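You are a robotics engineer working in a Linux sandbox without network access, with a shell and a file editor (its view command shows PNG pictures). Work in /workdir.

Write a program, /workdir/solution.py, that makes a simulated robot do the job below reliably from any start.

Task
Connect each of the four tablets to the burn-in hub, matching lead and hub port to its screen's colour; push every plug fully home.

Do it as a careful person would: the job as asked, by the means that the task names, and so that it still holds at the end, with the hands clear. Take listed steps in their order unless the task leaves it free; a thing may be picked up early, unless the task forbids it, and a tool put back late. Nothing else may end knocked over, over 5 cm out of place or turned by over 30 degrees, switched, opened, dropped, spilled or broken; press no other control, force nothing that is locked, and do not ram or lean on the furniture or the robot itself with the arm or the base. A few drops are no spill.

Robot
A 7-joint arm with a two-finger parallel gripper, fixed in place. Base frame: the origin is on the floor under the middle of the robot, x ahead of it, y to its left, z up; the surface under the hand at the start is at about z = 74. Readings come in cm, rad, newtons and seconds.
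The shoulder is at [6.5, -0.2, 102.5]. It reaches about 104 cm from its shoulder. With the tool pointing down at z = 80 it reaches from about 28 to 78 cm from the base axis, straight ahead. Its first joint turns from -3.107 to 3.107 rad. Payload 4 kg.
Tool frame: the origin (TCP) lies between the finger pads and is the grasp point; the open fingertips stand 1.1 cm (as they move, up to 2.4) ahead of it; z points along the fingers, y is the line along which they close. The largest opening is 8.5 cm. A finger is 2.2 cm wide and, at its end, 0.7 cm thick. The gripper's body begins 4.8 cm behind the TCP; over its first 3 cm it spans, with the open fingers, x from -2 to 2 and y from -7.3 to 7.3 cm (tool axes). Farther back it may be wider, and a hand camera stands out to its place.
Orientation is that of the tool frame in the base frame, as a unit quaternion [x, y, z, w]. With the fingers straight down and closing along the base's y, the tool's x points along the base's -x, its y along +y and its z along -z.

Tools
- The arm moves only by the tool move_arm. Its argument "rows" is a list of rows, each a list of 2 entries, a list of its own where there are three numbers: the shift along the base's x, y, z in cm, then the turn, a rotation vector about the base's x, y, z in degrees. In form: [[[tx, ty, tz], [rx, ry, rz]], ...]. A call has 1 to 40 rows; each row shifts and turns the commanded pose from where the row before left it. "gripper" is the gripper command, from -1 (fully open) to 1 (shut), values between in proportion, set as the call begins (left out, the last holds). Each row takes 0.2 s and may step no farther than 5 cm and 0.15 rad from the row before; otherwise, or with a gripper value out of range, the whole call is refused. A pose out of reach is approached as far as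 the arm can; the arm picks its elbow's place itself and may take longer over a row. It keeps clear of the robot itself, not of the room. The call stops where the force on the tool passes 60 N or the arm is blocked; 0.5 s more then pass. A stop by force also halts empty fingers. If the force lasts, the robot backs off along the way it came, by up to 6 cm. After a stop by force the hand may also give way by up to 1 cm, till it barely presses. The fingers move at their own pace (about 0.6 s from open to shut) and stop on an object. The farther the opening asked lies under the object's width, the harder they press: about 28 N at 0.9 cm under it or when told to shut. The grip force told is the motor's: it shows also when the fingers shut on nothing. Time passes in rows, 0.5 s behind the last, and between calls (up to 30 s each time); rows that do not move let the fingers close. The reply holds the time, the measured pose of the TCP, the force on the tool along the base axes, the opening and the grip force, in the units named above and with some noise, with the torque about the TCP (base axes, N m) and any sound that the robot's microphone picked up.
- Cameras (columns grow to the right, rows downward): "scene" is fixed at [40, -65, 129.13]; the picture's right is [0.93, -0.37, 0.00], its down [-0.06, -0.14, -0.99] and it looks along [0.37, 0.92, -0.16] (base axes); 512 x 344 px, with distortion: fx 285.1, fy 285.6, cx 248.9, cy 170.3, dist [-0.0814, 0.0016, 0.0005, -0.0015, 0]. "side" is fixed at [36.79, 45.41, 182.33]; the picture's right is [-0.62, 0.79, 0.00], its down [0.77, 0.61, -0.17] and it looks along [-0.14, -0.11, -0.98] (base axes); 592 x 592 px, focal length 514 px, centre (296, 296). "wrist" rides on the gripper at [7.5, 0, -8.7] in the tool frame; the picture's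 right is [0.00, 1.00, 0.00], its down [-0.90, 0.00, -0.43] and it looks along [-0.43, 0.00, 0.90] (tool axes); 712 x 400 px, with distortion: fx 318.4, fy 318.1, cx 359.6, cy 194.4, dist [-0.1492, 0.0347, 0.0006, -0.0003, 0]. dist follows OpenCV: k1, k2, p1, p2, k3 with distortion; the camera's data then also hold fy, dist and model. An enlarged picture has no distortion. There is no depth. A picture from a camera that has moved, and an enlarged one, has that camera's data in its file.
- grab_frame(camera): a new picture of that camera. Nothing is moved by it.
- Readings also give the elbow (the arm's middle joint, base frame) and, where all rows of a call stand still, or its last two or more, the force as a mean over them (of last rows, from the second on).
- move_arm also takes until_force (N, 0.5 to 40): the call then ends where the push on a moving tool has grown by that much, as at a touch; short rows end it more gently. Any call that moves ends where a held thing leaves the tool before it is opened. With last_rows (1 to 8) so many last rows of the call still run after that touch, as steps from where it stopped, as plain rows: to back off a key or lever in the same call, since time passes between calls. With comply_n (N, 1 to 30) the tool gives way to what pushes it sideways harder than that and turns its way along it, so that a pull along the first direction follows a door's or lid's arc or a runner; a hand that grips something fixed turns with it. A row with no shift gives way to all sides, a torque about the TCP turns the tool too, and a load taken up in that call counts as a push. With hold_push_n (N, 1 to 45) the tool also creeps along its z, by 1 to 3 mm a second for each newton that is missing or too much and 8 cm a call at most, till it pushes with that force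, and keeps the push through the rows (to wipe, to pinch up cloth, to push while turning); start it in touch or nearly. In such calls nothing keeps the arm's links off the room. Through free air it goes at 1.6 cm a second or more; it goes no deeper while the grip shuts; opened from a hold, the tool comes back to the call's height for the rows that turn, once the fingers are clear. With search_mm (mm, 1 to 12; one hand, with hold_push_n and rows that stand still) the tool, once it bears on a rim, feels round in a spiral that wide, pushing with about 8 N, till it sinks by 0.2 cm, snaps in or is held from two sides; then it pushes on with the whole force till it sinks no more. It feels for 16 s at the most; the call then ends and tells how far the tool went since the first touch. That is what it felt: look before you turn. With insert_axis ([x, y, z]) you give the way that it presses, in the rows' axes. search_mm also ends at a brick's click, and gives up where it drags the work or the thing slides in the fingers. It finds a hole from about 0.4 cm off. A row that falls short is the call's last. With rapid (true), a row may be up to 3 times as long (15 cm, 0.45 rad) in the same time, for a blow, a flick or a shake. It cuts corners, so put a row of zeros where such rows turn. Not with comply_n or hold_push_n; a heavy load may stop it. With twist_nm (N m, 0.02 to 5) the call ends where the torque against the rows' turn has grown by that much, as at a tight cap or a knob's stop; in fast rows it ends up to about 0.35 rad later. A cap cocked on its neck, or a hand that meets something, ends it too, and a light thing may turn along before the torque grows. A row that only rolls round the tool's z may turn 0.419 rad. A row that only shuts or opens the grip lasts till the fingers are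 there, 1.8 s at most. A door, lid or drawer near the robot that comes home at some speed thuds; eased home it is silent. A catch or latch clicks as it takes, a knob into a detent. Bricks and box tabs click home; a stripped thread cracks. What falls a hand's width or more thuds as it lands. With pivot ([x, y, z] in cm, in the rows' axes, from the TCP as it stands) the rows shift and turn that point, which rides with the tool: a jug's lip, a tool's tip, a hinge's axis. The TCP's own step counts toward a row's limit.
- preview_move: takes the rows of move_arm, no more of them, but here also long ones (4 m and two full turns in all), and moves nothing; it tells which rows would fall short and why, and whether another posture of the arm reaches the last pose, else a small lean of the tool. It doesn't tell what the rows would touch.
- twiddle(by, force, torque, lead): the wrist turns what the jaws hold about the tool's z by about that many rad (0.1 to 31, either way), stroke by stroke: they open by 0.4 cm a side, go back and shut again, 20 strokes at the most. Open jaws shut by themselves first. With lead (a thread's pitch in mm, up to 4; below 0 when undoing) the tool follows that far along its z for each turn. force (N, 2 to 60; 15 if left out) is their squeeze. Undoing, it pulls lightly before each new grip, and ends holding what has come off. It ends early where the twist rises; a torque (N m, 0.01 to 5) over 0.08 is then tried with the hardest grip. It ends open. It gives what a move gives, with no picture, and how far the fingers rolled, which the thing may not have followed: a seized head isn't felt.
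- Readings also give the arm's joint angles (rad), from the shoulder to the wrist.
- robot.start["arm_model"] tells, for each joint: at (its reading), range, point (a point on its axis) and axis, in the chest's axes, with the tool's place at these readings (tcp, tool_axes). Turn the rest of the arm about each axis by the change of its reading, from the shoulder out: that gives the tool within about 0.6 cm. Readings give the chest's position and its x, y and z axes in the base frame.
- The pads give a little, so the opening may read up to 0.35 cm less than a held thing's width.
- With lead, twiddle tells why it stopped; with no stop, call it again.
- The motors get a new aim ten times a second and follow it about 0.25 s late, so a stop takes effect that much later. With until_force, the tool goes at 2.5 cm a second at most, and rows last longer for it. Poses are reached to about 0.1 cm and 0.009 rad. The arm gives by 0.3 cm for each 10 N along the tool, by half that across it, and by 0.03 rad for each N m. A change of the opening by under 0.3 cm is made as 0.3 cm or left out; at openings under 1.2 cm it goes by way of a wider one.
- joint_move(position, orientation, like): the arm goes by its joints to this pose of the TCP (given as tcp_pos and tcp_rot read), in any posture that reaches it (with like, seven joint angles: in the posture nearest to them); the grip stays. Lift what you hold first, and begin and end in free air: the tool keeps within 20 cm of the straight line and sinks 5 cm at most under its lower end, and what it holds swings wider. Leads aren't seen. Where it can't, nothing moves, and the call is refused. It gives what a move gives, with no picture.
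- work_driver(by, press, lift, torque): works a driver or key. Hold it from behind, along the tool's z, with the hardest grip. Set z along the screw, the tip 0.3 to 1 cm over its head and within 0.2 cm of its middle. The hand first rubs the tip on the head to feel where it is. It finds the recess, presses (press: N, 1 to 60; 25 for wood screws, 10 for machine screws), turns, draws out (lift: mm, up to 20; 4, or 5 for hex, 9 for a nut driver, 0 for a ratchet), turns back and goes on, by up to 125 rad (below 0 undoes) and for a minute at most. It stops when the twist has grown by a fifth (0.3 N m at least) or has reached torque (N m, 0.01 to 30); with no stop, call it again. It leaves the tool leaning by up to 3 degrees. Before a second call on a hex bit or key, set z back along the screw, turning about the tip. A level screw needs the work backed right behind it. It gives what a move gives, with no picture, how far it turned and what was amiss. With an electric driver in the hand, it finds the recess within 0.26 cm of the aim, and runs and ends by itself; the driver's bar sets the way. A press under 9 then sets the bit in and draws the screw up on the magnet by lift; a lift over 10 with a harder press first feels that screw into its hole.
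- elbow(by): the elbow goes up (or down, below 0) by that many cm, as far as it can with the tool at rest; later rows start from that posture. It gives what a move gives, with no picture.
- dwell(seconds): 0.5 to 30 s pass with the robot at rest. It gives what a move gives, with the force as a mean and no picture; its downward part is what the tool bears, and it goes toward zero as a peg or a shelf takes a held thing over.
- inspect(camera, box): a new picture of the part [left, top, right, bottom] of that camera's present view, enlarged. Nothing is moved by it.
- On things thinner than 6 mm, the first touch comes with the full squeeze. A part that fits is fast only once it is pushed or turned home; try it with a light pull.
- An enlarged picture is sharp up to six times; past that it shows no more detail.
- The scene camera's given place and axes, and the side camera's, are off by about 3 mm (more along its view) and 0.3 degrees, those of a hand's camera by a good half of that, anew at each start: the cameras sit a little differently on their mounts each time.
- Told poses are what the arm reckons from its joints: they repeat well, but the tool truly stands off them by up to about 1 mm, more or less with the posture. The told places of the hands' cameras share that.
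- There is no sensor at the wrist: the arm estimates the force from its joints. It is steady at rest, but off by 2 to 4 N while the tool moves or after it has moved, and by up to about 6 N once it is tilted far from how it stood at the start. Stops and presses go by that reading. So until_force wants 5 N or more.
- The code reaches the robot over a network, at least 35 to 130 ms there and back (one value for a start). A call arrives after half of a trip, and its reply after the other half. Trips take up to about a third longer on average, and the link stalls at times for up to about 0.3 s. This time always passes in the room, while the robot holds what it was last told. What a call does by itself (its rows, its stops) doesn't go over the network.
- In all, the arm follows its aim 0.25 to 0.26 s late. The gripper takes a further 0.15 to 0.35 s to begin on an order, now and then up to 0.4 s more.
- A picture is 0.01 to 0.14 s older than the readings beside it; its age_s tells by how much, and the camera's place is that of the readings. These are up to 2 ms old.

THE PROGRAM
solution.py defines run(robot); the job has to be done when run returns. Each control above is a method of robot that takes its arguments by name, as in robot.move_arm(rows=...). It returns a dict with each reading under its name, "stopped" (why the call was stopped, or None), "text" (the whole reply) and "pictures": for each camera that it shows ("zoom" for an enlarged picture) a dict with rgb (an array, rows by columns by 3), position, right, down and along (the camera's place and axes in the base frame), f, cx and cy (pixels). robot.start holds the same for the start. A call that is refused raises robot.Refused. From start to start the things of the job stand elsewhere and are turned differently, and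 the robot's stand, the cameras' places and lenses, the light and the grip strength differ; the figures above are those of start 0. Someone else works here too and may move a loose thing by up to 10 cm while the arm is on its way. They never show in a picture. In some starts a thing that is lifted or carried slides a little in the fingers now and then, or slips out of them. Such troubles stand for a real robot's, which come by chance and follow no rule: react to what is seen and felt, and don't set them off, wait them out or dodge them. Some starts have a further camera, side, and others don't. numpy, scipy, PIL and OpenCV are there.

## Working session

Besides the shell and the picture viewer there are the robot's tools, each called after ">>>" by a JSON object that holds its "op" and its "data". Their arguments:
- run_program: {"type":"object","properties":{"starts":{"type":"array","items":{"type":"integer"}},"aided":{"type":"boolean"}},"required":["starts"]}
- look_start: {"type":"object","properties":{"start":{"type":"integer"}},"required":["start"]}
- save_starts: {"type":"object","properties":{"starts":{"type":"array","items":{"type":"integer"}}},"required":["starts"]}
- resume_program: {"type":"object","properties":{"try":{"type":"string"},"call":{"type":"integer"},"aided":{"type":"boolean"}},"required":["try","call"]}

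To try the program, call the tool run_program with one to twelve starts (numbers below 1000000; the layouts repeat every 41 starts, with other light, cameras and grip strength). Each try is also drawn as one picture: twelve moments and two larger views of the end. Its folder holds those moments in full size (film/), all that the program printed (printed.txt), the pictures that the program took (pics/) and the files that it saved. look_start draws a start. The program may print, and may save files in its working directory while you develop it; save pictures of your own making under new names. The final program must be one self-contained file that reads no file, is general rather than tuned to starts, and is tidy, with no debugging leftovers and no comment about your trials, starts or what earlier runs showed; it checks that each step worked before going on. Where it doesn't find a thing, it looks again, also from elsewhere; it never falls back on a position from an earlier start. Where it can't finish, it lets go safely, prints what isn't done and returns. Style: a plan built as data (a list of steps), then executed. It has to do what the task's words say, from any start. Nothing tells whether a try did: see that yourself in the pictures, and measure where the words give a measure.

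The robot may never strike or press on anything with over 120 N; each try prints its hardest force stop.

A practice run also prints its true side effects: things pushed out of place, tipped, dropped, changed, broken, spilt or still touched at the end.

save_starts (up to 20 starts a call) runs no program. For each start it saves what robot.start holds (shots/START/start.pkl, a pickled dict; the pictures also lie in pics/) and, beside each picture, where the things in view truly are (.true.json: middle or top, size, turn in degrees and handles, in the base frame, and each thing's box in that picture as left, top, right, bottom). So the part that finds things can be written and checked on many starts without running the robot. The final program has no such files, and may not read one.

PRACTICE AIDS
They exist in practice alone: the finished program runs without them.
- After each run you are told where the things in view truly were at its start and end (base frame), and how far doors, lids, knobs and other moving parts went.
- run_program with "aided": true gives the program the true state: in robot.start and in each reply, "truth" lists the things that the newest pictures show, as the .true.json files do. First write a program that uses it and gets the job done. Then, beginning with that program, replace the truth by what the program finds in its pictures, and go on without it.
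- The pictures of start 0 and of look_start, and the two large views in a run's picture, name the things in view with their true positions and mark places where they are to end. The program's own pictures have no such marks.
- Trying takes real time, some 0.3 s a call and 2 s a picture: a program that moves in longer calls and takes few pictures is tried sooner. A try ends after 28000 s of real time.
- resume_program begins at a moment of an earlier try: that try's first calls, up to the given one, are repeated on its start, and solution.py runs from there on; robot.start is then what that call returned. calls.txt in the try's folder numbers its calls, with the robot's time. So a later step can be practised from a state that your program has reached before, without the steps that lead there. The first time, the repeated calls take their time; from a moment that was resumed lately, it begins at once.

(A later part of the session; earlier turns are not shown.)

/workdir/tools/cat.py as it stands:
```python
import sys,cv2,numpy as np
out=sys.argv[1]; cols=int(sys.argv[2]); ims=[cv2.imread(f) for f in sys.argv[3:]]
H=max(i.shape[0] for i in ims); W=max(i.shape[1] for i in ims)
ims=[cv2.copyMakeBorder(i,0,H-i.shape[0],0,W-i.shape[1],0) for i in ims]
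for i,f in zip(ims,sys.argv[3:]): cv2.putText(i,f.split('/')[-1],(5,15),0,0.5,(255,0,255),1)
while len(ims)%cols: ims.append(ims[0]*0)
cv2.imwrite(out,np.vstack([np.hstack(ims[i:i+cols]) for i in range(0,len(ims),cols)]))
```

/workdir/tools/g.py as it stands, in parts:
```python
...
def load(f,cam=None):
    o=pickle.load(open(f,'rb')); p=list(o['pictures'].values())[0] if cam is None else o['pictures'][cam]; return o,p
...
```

>>> {"op": "run_program", "data": {"starts": [0], "aided": true}}

```text
start 0: the program ran to its end; ended at 120 s after 107 calls; force stops 0; side effects: none; picture: runs/007_start0/film.png
truly, at the start (base frame, cm): red lead middle [18.6, 41.7, 74.3]; wide red plug middle [34.4, 43.4, 74.4], turned -58.0 degrees; small red plug middle [25.1, 55.9, 74.4], turned -55.0 degrees; green lead middle [-0.6, 61.0, 74.2]; wide green plug middle [15.0, 63.0, 74.4], turned -53.0 degrees; small green plug middle [5.6, 75.4, 74.4], turned -53.0 degrees; blue lead middle [43.8, 20.1, 74.2]; wide blue plug middle [52.1, 33.5, 74.4], turned -61.0 degrees; small blue plug middle [59.6, 19.8, 74.4], turned -61.0 degrees; yellow lead middle [23.4, 41.2, 74.2]; wide yellow plug middle [32.5, 54.2, 74.4], turned -64.0 degrees; small yellow plug middle [38.9, 39.9, 74.4], turned -64.0 degrees; burn-in hub middle [42.0, 60.5, 77.1], turned -45.0 degrees; blue screen tablet middle [58.5, 52.2, 77.1], turned -45.0 degrees
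truly, at the end (base frame, cm): red lead middle [18.6, 41.7, 74.3]; wide red plug middle [34.4, 43.4, 74.4], turned -58.0 degrees; small red plug middle [25.1, 55.9, 74.4], turned -55.0 degrees; green lead middle [-0.6, 61.0, 74.2]; wide green plug middle [15.0, 63.0, 74.4], turned -53.0 degrees; small green plug middle [5.6, 75.4, 74.4], turned -53.0 degrees; blue lead middle [33.7, 40.3, 75.3]; wide blue plug middle [35.9, 57.0, 77.1], turned -45.0 degrees; small blue plug middle [49.6, 43.3, 77.0], turned -45.0 degrees; yellow lead middle [23.4, 41.2, 74.2]; wide yellow plug middle [32.5, 54.2, 74.4], turned -64.0 degrees; small yellow plug middle [38.9, 39.9, 74.4], turned -64.0 degrees; blue screen tablet middle [58.6, 52.2, 77.1], turned -45.0 degrees; burn-in hub middle [42.1, 60.5, 77.1], turned -45.0 degrees; yellow screen tablet middle [69.8, 40.9, 77.1], turned -45.0 degrees; green screen tablet middle [33.8, 76.9, 77.1], turned -45.0 degrees
74  0.0054 -0.0033] F [-3.8, -5.5, 2.0] T [-0.08, 0.2, -0.1] gap 1.23 28.0 None t 103.9 1.8 []
   s 1.1 meas 0.7 F [-6.6 -1.2  2. ] 
go [48.34 42.05 79.5 ] err [-0.35 -0.35 -0.05] [-0.0098  0.0086  0.0006] F [-5.2, -5.9, 1.5] T [-0.1, 0.25, -0.07] gap 1.23 27.6 None t 105.3 1.7 []
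   s 1.2 meas 0.7 F [-7.8 -0.5  1.5] 
go [48.41 42.12 79.5 ] err [-0.42 -0.42 -0.06] [-0.0119  0.0098 -0.0014] F [-6.4, -7.9, 3.5] T [-0.13, 0.25, -0.06] gap 1.23 27.3 None t 106.9 1.6 []
   s 1.3 meas 0.7 F [-10.1  -1.1   3.5] 
{'name': 'small blue plug', 'centre': [49.6, 43.3, 77.1], 'size': [1.2, 0.8, 3.0], 'yaw': -46.0, 'tilt': 91, 'foot_top_z': [76.7, 77.5]}
go [48.48 42.19 79.5 ] err [-0.49 -0.49 -0.06] [-0.0119  0.0098 -0.0014] F [-6.3, -7.8, 3.5] T [-0.13, 0.24, -0.04] gap 1.23 28.1 None t 108.4 1.5 []
   s 1.4 meas 0.7 F [-10.   -1.1   3.5] 
go [48.56 42.26 79.5 ] err [-0.54 -0.57 -0.08] [-0.0121  0.014   0.0012] F [-7.9, -8.7, 4.4] T [-0.16, 0.36, 0.0] gap 1.23 27.6 None t 109.8 1.8 []
   s 1.5 meas 0.72 F [-11.7  -0.6   4.4] 
go [48.63 42.33 79.5 ] err [-0.61 -0.63 -0.08] [-0.0138  0.0132  0.0007] F [-8.4, -9.5, 4.0] T [-0.18, 0.37, -0.02] gap 1.23 27.6 None t 111.2 1.9 []
   s 1.6 meas 0.73 F [-12.7  -0.8   4. ] 
go [48.7 42.4 79.5] err [-0.67 -0.7  -0.08] [-0.0166  0.0147 -0.0003] F [-9.2, -11.0, 4.6] T [-0.21, 0.39, -0.05] gap 1.23 28.1 None t 112.6 1.5 []
   s 1.7 meas 0.73 F [-14.3  -1.3   4.6] 
go [48.77 42.47 79.5 ] err [-0.74 -0.76 -0.08] [-0.0179  0.0142 -0.0025] F [-10.0, -12.6, 5.3] T [-0.25, 0.4, -0.05] gap 1.23 27.6 None t 114.0 1.5 []
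   s 1.8 meas 0.74 F [-16.   -1.8   5.3] 
{'name': 'small blue plug', 'centre': [49.6, 43.3, 77.1], 'size': [1.2, 0.8, 3.0], 'yaw': -45.0, 'tilt': 92, 'foot_top_z': [76.6, 77.5]}
3.89 times; it has an f, cx and cy of its own
{'name': 'small blue plug', 'centre': [49.6, 43.3, 77.1], 'size': [1.2, 0.8, 3.0], 'yaw': -45.0, 'tilt': 92, 'foot_top_z': [76.6, 77.5]}
go [48.03 41.71 79.42] err [-0.03 -0.04 -0.03] [-0.0026  0.0027 -0.0003] F [0.0, -0.7, 0.8] T [-0.09, 0.34, -0.19] gap 1.23 28.0 None t 115.6 2.0 []
go [48.03 41.71 79.42] err [-0.06  0.04  0.03] [-0.0026  0.0027 -0.0003] F [1.4, 1.4, 0.7] T [-0.24, 0.05, -0.26] gap 2.61 0.0 None t 117.6 1.7 []
go [48.03 41.71 85.42] err [-0.04  0.05 -0.13] [0.0001 0.0011 0.0008] F [1.5, 0.4, 0.3] T [0.03, 0.09, -0.12] gap 2.61 0.0 None t 119.4 1.0 []
{'name': 'small blue plug', 'centre': [49.6, 43.3, 77.0], 'size': [1.2, 0.8, 3.0], 'yaw': -45.0, 'tilt': 93, 'foot_top_z': [76.6, 77.5]}
```

```bash
cd /workdir; P=runs/007_start0; grep -v '^go.*gap 3' $P/printed.txt | cut -c1-190 | awk '/^go/{ if (prev) print prev; prev=$0; next} /^   s/{print $0, substr(prev, index(prev,"] [")+2, 200); prev=""; next} {if(prev) print prev; prev=""; print}' | cut -c1-170 | sed -n 10,100p;  python3 tools/cat.py tmp/a.png 2 $P/tipr.png $P/tipy.png $P/tipg.png $P/tipb.png;  python3 tools/cat.py tmp/b.png 2 $P/g0w.png $P/g1zw.png $P/i0w.png $P/i0zw.png $P/iezw.png $P/ifzw.png; python3 tools/cat.py tmp/c.png 2 $P/g0s.png $P/g1zs.png $P/i0s.png $P/i0zs.png $P/iezs.png $P/ifzs.png
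```

```text
{'name': 'wide blue plug', 'centre': [34.8, 55.9, 77.1], 'size': [1.6, 0.9, 3.5], 'yaw': -45.0, 'tilt': 90, 'foot_top_z': [76.7, 77.6]} [34.82286617 55.86845058 77.1     
   s -0.2 meas -0.2 F [ 0.6  0.6 -0.4]  [-0.0029 -0.0034 -0.0014] F [0.0, 0.8, -0.4] T [-0.04, -0.15, 0.0] gap 1.59 28.2 None t 36.2 2.3 []
{'name': 'wide blue plug', 'centre': [35.1, 56.2, 77.1], 'size': [1.6, 0.9, 3.5], 'yaw': -45.0, 'tilt': 90, 'foot_top_z': [76.7, 77.6]}
   s -0.1 meas -0.1 F [-0.   0.3 -0.8]  [-0.0029 -0.0034 -0.0014] F [-0.2, 0.2, -0.8] T [-0.01, -0.15, 0.06] gap 1.59 27.9 None t 37.8 1.8 []
   s 0.0 meas 0.0 F [-0.9  0.1 -0.4]  [-0.0029 -0.0034 -0.0014] F [-0.7, -0.6, -0.4] T [-0.05, -0.19, 0.08] gap 1.59 27.7 None t 39.1 1.8 []
   s 0.1 meas 0.03 F [-2.9 -0.5 -0.5]  [-0.0037 -0.0015 -0.0014] F [-1.7, -2.4, -0.5] T [0.06, -0.07, 0.12] gap 1.59 27.7 None t 40.5 1.8 []
   s 0.2 meas 0.03 F [-3.  -0.6 -0.5]  [-0.0037 -0.0015 -0.0014] F [-1.7, -2.5, -0.5] T [0.07, -0.07, 0.11] gap 1.59 28.2 None t 41.9 1.6 []
   s 0.3 meas 0.19 F [-3.8 -1.1 -0.3]  [-0.0055 -0.0023 -0.004 ] F [-1.9, -3.5, -0.3] T [0.17, -0.09, 0.04] gap 1.59 27.6 None t 43.3 2.0 []
{'name': 'wide blue plug', 'centre': [35.4, 56.5, 77.1], 'size': [1.6, 0.9, 3.5], 'yaw': -45.0, 'tilt': 90, 'foot_top_z': [76.6, 77.6]}
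   s 0.4 meas 0.24 F [-4.9 -1.5 -0.2]  [-0.0063 -0.0004 -0.004 ] F [-2.4, -4.5, -0.2] T [0.08, -0.11, -0.03] gap 1.59 27.6 None t 44.8 1.8 []
   s 0.5 meas 0.25 F [-5.7 -1.5  0.1]  [-0.0063 -0.0004 -0.004 ] F [-3.0, -5.1, 0.1] T [0.07, -0.09, -0.01] gap 1.59 28.2 None t 46.2 1.4 []
   s 0.6 meas 0.37 F [-6.2 -0.9  0.2]  [-0.0082 -0.0012 -0.004 ] F [-3.7, -5.0, 0.2] T [0.04, 0.01, -0.12] gap 1.59 27.6 None t 47.6 2.1 []
   s 0.7 meas 0.41 F [-7.3 -0.8  0.9]  [-0.0089  0.0006 -0.004 ] F [-4.6, -5.7, 0.9] T [-0.02, 0.04, -0.09] gap 1.59 27.6 None t 49.0 1.9 []
   s 0.8 meas 0.47 F [-8.7 -1.2  1.8]  [-0.0097  0.0025 -0.004 ] F [-5.3, -7.0, 1.8] T [-0.02, -0.03, -0.12] gap 1.59 27.9 None t 50.4 2.0 []
{'name': 'wide blue plug', 'centre': [35.6, 56.6, 77.1], 'size': [1.6, 0.9, 3.5], 'yaw': -45.0, 'tilt': 89, 'foot_top_z': [76.6, 77.6]}
   s 0.9 meas 0.48 F [-9.3 -1.5  1.9]  [-0.0115  0.0017 -0.004 ] F [-5.5, -7.6, 1.9] T [0.01, -0.01, -0.13] gap 1.59 28.0 None t 51.9 1.6 []
   s 1.0 meas 0.61 F [-8.8 -1.3  2.3]  [-0.0115  0.0017 -0.004 ] F [-5.3, -7.2, 2.3] T [-0.05, -0.01, -0.13] gap 1.59 28.1 None t 53.3 2.7 []
   s 1.1 meas 0.72 F [-8.6 -1.2  2.3]  [-0.0115  0.0017 -0.004 ] F [-5.2, -6.9, 2.3] T [-0.08, 0.03, -0.02] gap 1.59 28.4 None t 54.6 2.1 []
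   s 1.2 meas 0.73 F [-9.2 -1.4  2.6]  [-0.0115  0.0017 -0.004 ] F [-5.5, -7.5, 2.6] T [-0.08, 0.04, -0.01] gap 1.59 27.5 None t 56.0 1.6 []
   s 1.3 meas 0.91 F [-8.8 -0.8  3. ] heard: snap [-0.0097  0.0025 -0.004 ] F [-5.7, -6.8, 3.0] T [-0.14, -0.01, 0.04] gap 1.59 27.9 None t 57.4 2.5 []
{'name': 'wide blue plug', 'centre': [35.9, 56.9, 77.1], 'size': [1.6, 0.9, 3.5], 'yaw': -45.0, 'tilt': 89, 'foot_top_z': [76.6, 77.6]}
   s 1.4 meas 0.94 F [-10.8  -1.5   3.7]  [-0.0123  0.0036 -0.0032] F [-6.6, -8.7, 3.7] T [-0.1, 0.07, 0.05] gap 1.59 27.4 None t 58.9 2.0 []
   s 1.5 meas 0.94 F [-12.1  -0.9   4. ]  [-0.0131  0.0054 -0.0014] F [-7.9, -9.2, 4.0] T [-0.09, 0.09, 0.08] gap 1.59 28.1 None t 60.3 1.6 []
   s 1.6 meas 0.94 F [-14.2  -1.6   4.6]  [-0.0149  0.0046 -0.0014] F [-8.9, -11.2, 4.6] T [-0.11, 0.08, 0.06] gap 1.59 27.1 None t 61.7 1.6 []
   s 1.7 meas 0.95 F [-16.3  -2.4   5.2]  [-0.0157  0.0065 -0.0014] F [-9.8, -13.2, 5.2] T [-0.13, 0.11, 0.06] gap 1.59 27.4 None t 63.1 1.5 []
   s 1.8 meas 0.97 F [-18.   -2.1   5.5]  [-0.0191  0.0094 -0.0014] F [-11.2, -14.2, 5.5] T [-0.14, 0.09, 0.03] gap 1.59 28.0 None t 64.4 2.7 []
{'name': 'wide blue plug', 'centre': [35.9, 57.0, 77.1], 'size': [1.6, 0.9, 3.5], 'yaw': -45.0, 'tilt': 89, 'foot_top_z': [76.6, 77.6]}
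3.87 times; it has an f, cx and cy of its own
{'name': 'wide blue plug', 'centre': [35.9, 57.0, 77.1], 'size': [1.6, 0.9, 3.5], 'yaw': -45.0, 'tilt': 89, 'foot_top_z': [76.6, 77.6]}
go [35.44 56.44 79.24] err [-0.03 -0.03 -0.04] [-0.0029 -0.0034 -0.004 ] F [1.5, -1.0, -1.0] T [0.03, -0.19, -0.05] gap 1.59 27.6 None t 66.1 2.4 []
go [35.44 56.44 79.24] err [-0.03 -0.03 -0.04] [-0.0029 -0.0034 -0.004 ] F [0.7, 0.8, -0.5] T [-0.03, -0.05, -0.08] gap 2.61 0.1 None t 68.1 1.6 []
go [35.44 56.44 85.24] err [-0.07 -0.02 -0.02] [-0.0022 -0.0052 -0.004 ] F [0.5, 1.0, 0.4] T [0.01, -0.06, 0.07] gap 2.61 0.0 None t 69.2 0.6 []
{'name': 'wide blue plug', 'centre': [35.9, 57.0, 77.1], 'size': [1.6, 0.9, 3.5], 'yaw': -45.0, 'tilt': 90, 'foot_top_z': [76.6, 77.6]}
{'name': 'small blue plug', 'centre': [58.0, 21.1, 74.4], 'size': [1.2, 0.8, 3.0], 'yaw': -114.0, 'tilt': 90, 'foot_top_z': [74.0, 74.7]}
go [56.01 21.99 76.77] err [-0.09  0.    0.03] [-0.0032  0.0008  0.0002] F [1.0, -0.5, 1.2] T [0.2, 0.18, -0.17] gap 1.23 27.8 None t 76.9 1.7 []
{'name': 'small blue plug', 'centre': [58.0, 21.1, 74.4], 'size': [1.2, 0.8, 3.0], 'yaw': -114.0, 'tilt': 90, 'foot_top_z': [74.0, 74.8]}
rel [ 0.8346198  -0.03295676  3.1907403 ]
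go [56.01 21.99 81.77] err [-0.06  0.09  0.  ] [-0.0032  0.0008  0.0002] F [0.7, 1.7, -0.4] T [-0.07, 0.05, -0.27] gap 1.23 27.4 None t 78.4 2.8 []
{'name': 'small blue plug', 'centre': [58.0, 21.2, 79.4], 'size': [1.2, 0.8, 3.0], 'yaw': -114.0, 'tilt': 90, 'foot_top_z': [79.0, 79.7]}
go [46.08 39.79 81.5 ] err [-0.12 -0.03 -0.14] [-0.0017  0.0004  0.0003] F [1.6, -0.1, -0.9] T [0.06, 0.03, 0.06] gap 1.23 27.4 None t 81.8 8.3 []
go [47.07 40.78 79.5 ] err [-0.05  0.08 -0.03] [-0.0017  0.0004  0.0003] F [1.5, 0.9, -0.5] T [-0.1, 0.11, -0.08] gap 1.23 27.9 None t 83.9 3.6 []
{'name': 'small blue plug', 'centre': [48.7, 42.5, 77.1], 'size': [1.2, 0.8, 3.0], 'yaw': -46.0, 'tilt': 90, 'foot_top_z': [76.7, 77.5]} [48.64680374 42.3980664  77.1    
   s -0.2 meas -0.21 F [ 0.5 -0.5 -0.4]  [-0.0017  0.0004  0.0003] F [0.7, 0.0, -0.4] T [0.19, -0.01, -0.01] gap 1.23 28.5 None t 85.6 1.8 []
{'name': 'small blue plug', 'centre': [49.0, 42.7, 77.1], 'size': [1.2, 0.8, 3.0], 'yaw': -46.0, 'tilt': 90, 'foot_top_z': [76.7, 77.4]}
   s -0.1 meas -0.09 F [ 0.9 -1.3  0.2]  [-0.0017  0.0004  0.0003] F [1.6, -0.3, 0.2] T [0.02, -0.01, 0.15] gap 1.23 27.9 None t 87.1 1.8 []
   s 0.0 meas -0.04 F [-0.4 -1.6 -0.2]  [-0.0032  0.0003 -0.0027] F [0.9, -1.4, -0.2] T [0.01, -0.09, 0.07] gap 1.23 27.8 None t 88.5 1.7 []
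   s 0.1 meas 0.05 F [-0.5  0.2  0. ]  [-0.0024  0.0022  0.0005] F [-0.5, -0.2, 0.0] T [0.0, 0.13, 0.14] gap 1.23 28.3 None t 89.8 1.7 []
   s 0.2 meas 0.14 F [-1.1 -0.5  0.3]  [-0.0022  0.0028 -0.002 ] F [-0.4, -1.1, 0.3] T [-0.12, 0.2, 0.01] gap 1.23 27.5 None t 91.2 1.7 []
   s 0.3 meas 0.17 F [-1.8 -1.3  0.7]  [-0.004   0.0021 -0.0025] F [-0.3, -2.2, 0.7] T [-0.15, 0.21, 0.01] gap 1.23 27.7 None t 92.6 1.7 []
{'name': 'small blue plug', 'centre': [49.2, 42.9, 77.1], 'size': [1.2, 0.8, 3.0], 'yaw': -46.0, 'tilt': 90, 'foot_top_z': [76.7, 77.5]}
   s 0.4 meas 0.2 F [-2.7 -0.1  1.1]  [-0.0034  0.0044 -0.0001] F [-1.8, -2.0, 1.1] T [-0.1, 0.19, 0.02] gap 1.23 27.7 None t 94.1 1.7 []
   s 0.5 meas 0.22 F [-3.5 -0.6  1.3]  [-0.0047  0.0039 -0.0023] F [-2.1, -2.9, 1.3] T [-0.13, 0.13, 0.02] gap 1.23 28.2 None t 95.5 1.7 []
   s 0.6 meas 0.27 F [-5.1 -1.3  1.8]  [-0.0065  0.0032 -0.0028] F [-2.7, -4.5, 1.8] T [-0.15, 0.08, -0.01] gap 1.23 28.4 None t 96.9 1.7 []
   s 0.7 meas 0.27 F [-5.8 -1.3  2. ]  [-0.0074  0.0054 -0.0033] F [-3.2, -5.0, 2.0] T [-0.17, 0.1, -0.04] gap 1.23 27.6 None t 98.3 1.2 []
   s 0.8 meas 0.38 F [-6.4 -0.5  1.9]  [-0.0067  0.0073 -0.0001] F [-4.2, -4.9, 1.9] T [-0.21, 0.14, 0.03] gap 1.23 27.5 None t 99.7 1.8 []
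{'name': 'small blue plug', 'centre': [49.4, 43.1, 77.1], 'size': [1.2, 0.8, 3.0], 'yaw': -46.0, 'tilt': 91, 'foot_top_z': [76.7, 77.5]}
   s 0.9 meas 0.48 F [-6.4 -0.8  1.6]  [-0.0056  0.0061 -0.0029] F [-4.0, -5.1, 1.6] T [-0.12, 0.19, -0.05] gap 1.23 27.7 None t 101.2 1.7 []
   s 1.0 meas 0.6 F [-6.4 -0.8  2.1] heard: snap [-0.0056  0.0061 -0.0029] F [-3.9, -5.1, 2.1] T [-0.1, 0.21, -0.03] gap 1.23 27.5 None t 102.5 1.9 []
   s 1.1 meas 0.7 F [-6.6 -1.2  2. ]  [-0.0074  0.0054 -0.0033] F [-3.8, -5.5, 2.0] T [-0.08, 0.2, -0.1] gap 1.23 28.0 None t 103.9 1.8 []
   s 1.2 meas 0.7 F [-7.8 -0.5  1.5]  [-0.0098  0.0086  0.0006] F [-5.2, -5.9, 1.5] T [-0.1, 0.25, -0.07] gap 1.23 27.6 None t 105.3 1.7 []
   s 1.3 meas 0.7 F [-10.1  -1.1   3.5]  [-0.0119  0.0098 -0.0014] F [-6.4, -7.9, 3.5] T [-0.13, 0.25, -0.06] gap 1.23 27.3 None t 106.9 1.6 []
{'name': 'small blue plug', 'centre': [49.6, 43.3, 77.1], 'size': [1.2, 0.8, 3.0], 'yaw': -46.0, 'tilt': 91, 'foot_top_z': [76.7, 77.5]}
   s 1.4 meas 0.7 F [-10.   -1.1   3.5]  [-0.0119  0.0098 -0.0014] F [-6.3, -7.8, 3.5] T [-0.13, 0.24, -0.04] gap 1.23 28.1 None t 108.4 1.5 []
   s 1.5 meas 0.72 F [-11.7  -0.6   4.4]  [-0.0121  0.014   0.0012] F [-7.9, -8.7, 4.4] T [-0.16, 0.36, 0.0] gap 1.23 27.6 None t 109.8 1.8 []
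   s 1.6 meas 0.73 F [-12.7  -0.8   4. ]  [-0.0138  0.0132  0.0007] F [-8.4, -9.5, 4.0] T [-0.18, 0.37, -0.02] gap 1.23 27.6 None t 111.2 1.9 []
   s 1.7 meas 0.73 F [-14.3  -1.3   4.6]  [-0.0166  0.0147 -0.0003] F [-9.2, -11.0, 4.6] T [-0.21, 0.39, -0.05] gap 1.23 28.1 None t 112.6 1.5 []
   s 1.8 meas 0.74 F [-16.   -1.8   5.3]  [-0.0179  0.0142 -0.0025] F [-10.0, -12.6, 5.3] T [-0.25, 0.4, -0.05] gap 1.23 27.6 None t 114.0 1.5 []
{'name': 'small blue plug', 'centre': [49.6, 43.3, 77.1], 'size': [1.2, 0.8, 3.0], 'yaw': -45.0, 'tilt': 92, 'foot_top_z': [76.6, 77.5]}
3.89 times; it has an f, cx and cy of its own
{'name': 'small blue plug', 'centre': [49.6, 43.3, 77.1], 'size': [1.2, 0.8, 3.0], 'yaw': -45.0, 'tilt': 92, 'foot_top_z': [76.6, 77.5]}
go [48.03 41.71 79.42] err [-0.03 -0.04 -0.03] [-0.0026  0.0027 -0.0003] F [0.0, -0.7, 0.8] T [-0.09, 0.34, -0.19] gap 1.23 28.0 None t 115.6 2.0 []
go [48.03 41.71 79.42] err [-0.06  0.04  0.03] [-0.0026  0.0027 -0.0003] F [1.4, 1.4, 0.7] T [-0.24, 0.05, -0.26] gap 2.61 0.0 None t 117.6 1.7 []
go [48.03 41.71 85.42] err [-0.04  0.05 -0.13] [0.0001 0.0011 0.0008] F [1.5, 0.4, 0.3] T [0.03, 0.09, -0.12] gap 2.61 0.0 None t 119.4 1.0 []
{'name': 'small blue plug', 'centre': [49.6, 43.3, 77.0], 'size': [1.2, 0.8, 3.0], 'yaw': -45.0, 'tilt': 93, 'foot_top_z': [76.6, 77.5]}
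```

View /workdir/tmp/a.png

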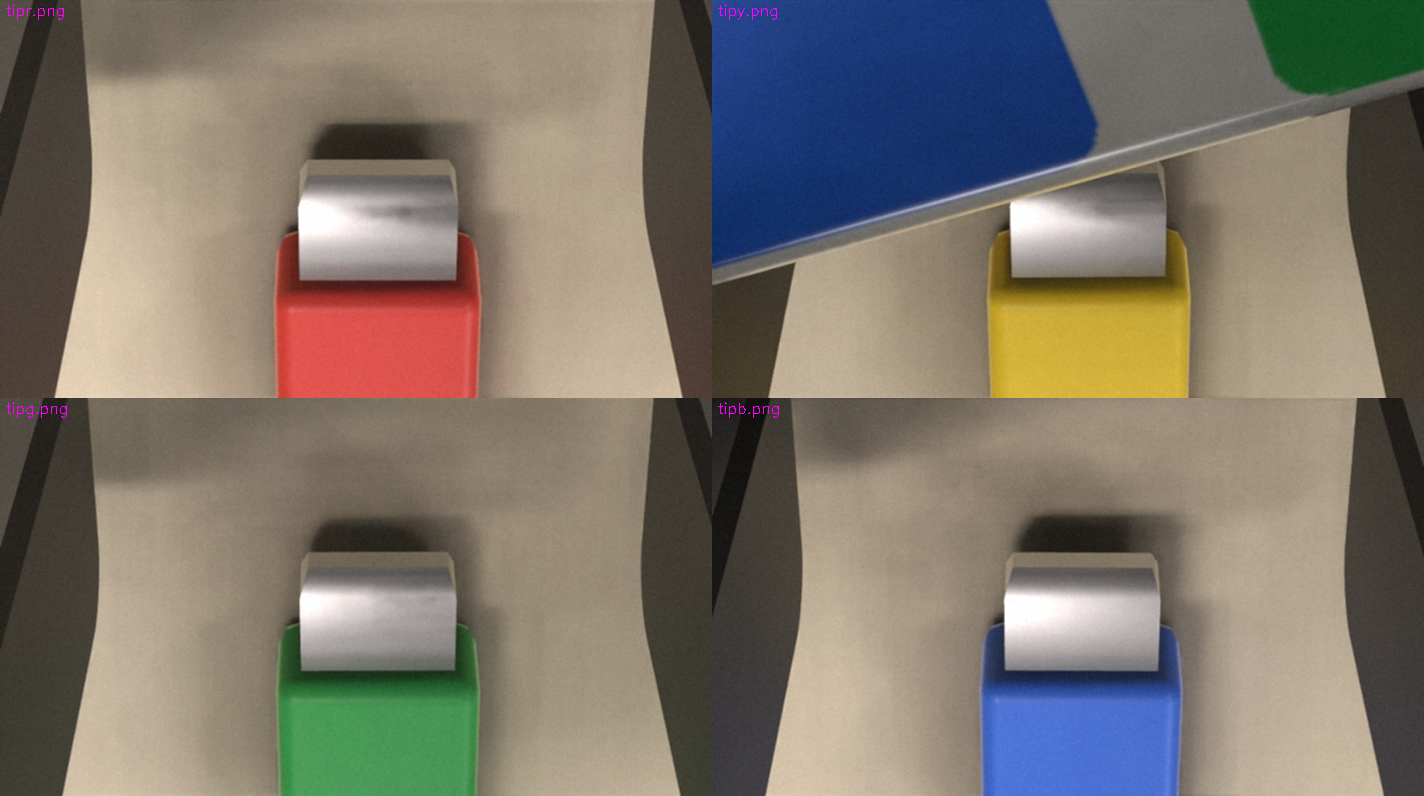

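View /workdir/tmp/b.png

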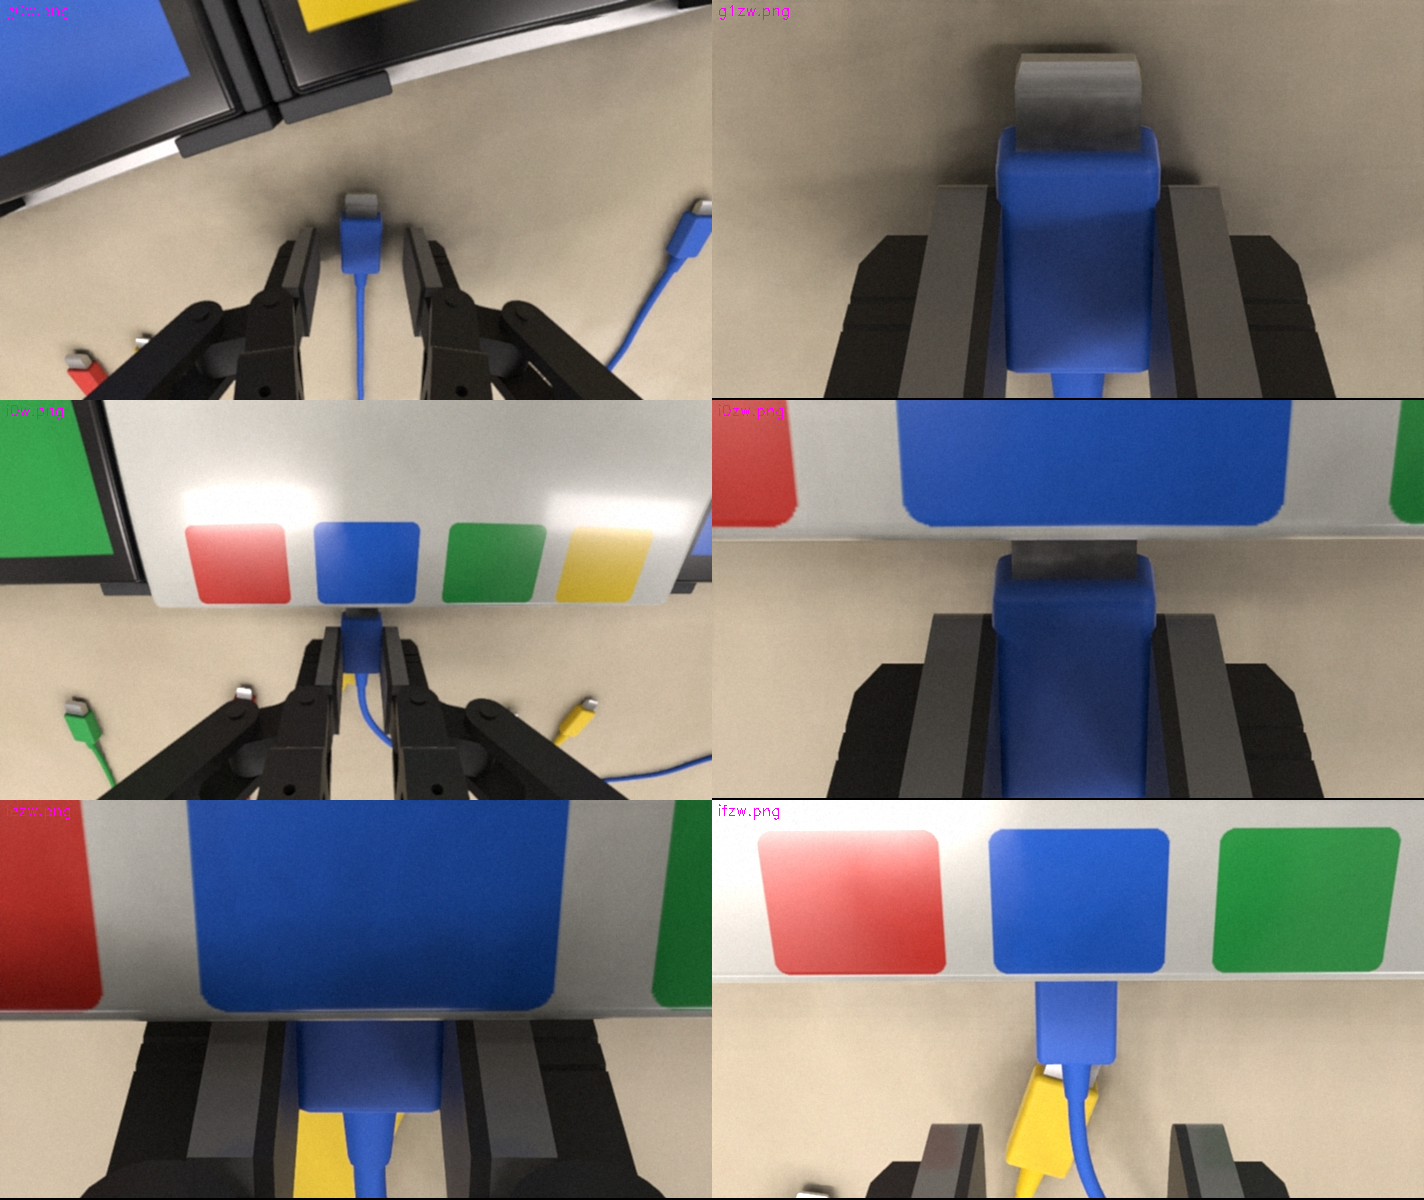

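View /workdir/tmp/c.png

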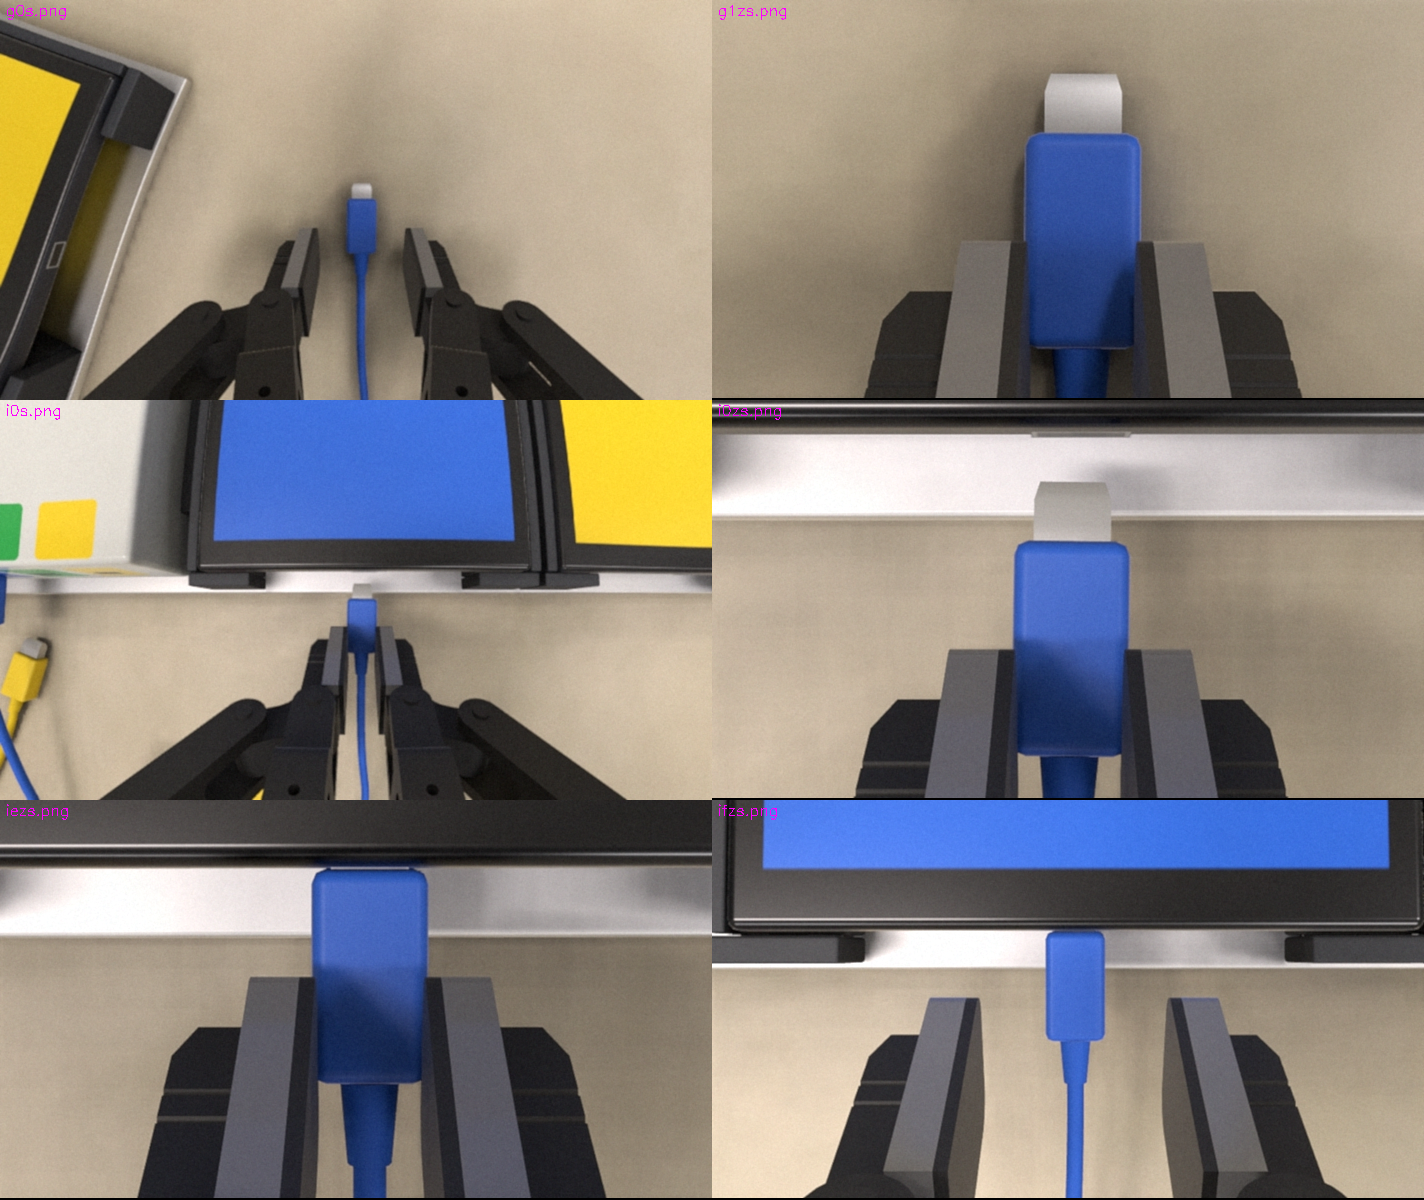

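```bash
cd /workdir; python3 - <<'E'
import cv2,numpy as np,pickle
P='runs/007_start0/'
a=cv2.imread(P+'tipb.png')[140:310,260:480]; b=cv2.imread(P+'g1zs.png')[60:230,260:480]; c=cv2.imread(P+'g1zw.png')[40:210,260:480]; d=cv2.imread(P+'i0zs.png')[70:240,250:470]
cv2.imwrite('tmp/a.png',cv2.resize(np.vstack([np.hstack([a,b]),np.hstack([c,d])]),None,fx=3,fy=3,interpolation=cv2.INTER_NEAREST))
im=cv2.imread(P+'i0zs.png')[:,:,::-1]
print(im[190:200,296:312].mean(0).round().astype(int).tolist())
print(im[190:200,410:424].mean(0).round().astype(int).tolist())
for s in [3,8,13,14,21,29,30,32,34,36,38]:
    d=pickle.load(open(f'shots/{s}/start.pkl','rb')); print(s,d['tcp_pos'],d['joint angles'])
E
```

```text
[[187, 170, 151], [188, 172, 152], [189, 172, 153], [188, 172, 158], [180, 169, 168], [144, 143, 164], [95, 106, 154], [65, 88, 157], [56, 88, 170], [55, 92, 180], [57, 96, 187], [57, 97, 189], [59, 99, 192], [65, 104, 197], [73, 110, 202], [83, 116, 206]]
[[64, 99, 188], [58, 94, 184], [57, 94, 182], [54, 90, 175], [54, 85, 166], [63, 85, 156], [88, 99, 151], [123, 124, 149], [144, 134, 137], [149, 136, 124], [149, 135, 118], [148, 132, 115], [147, 133, 115], [147, 132, 115]]
3 [5.99, 47.23, 103.93] [1.571, 0.401, 0.005, 1.37, -0.003, 1.37, 1.574]
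8 [47.1, -7.72, 101.97] [0.702, 0.635, 1.511, 1.632, -0.637, 1.487, -2.285]
13 [45.15, 30.21, 106.4] [0.581, 0.452, -0.122, 1.218, 0.054, 1.473, 2.443]
14 [44.87, 9.99, 109.31] [-0.574, 0.499, -1.344, 1.44, 0.485, 1.578, 2.407]
21 [50.76, -19.55, 101.03] [0.014, 0.506, 0.696, 1.403, -0.325, 1.346, -2.449]
29 [42.81, -0.5, 110.94] [2.084, -0.614, 1.368, 1.545, 0.607, 1.703, 2.478]
30 [48.86, 9.03, 105.46] [-0.461, 0.522, -1.101, 1.428, 0.463, 1.471, 2.513]
32 [-3.42, 37.43, 104.99] [1.496, 0.22, -0.4, 1.616, 0.087, 1.323, 1.236]
34 [51.84, 5.4, 104.06] [-0.524, 0.618, -1.154, 1.382, 0.56, 1.492, 2.543]
36 [-4.46, 37.31, 104.75] [1.328, 0.26, -0.66, 1.611, 0.162, 1.325, 1.131]
38 [45.75, 4.89, 109.63] [-0.723, 0.625, -1.555, 1.431, 0.628, 1.674, 2.388]
```

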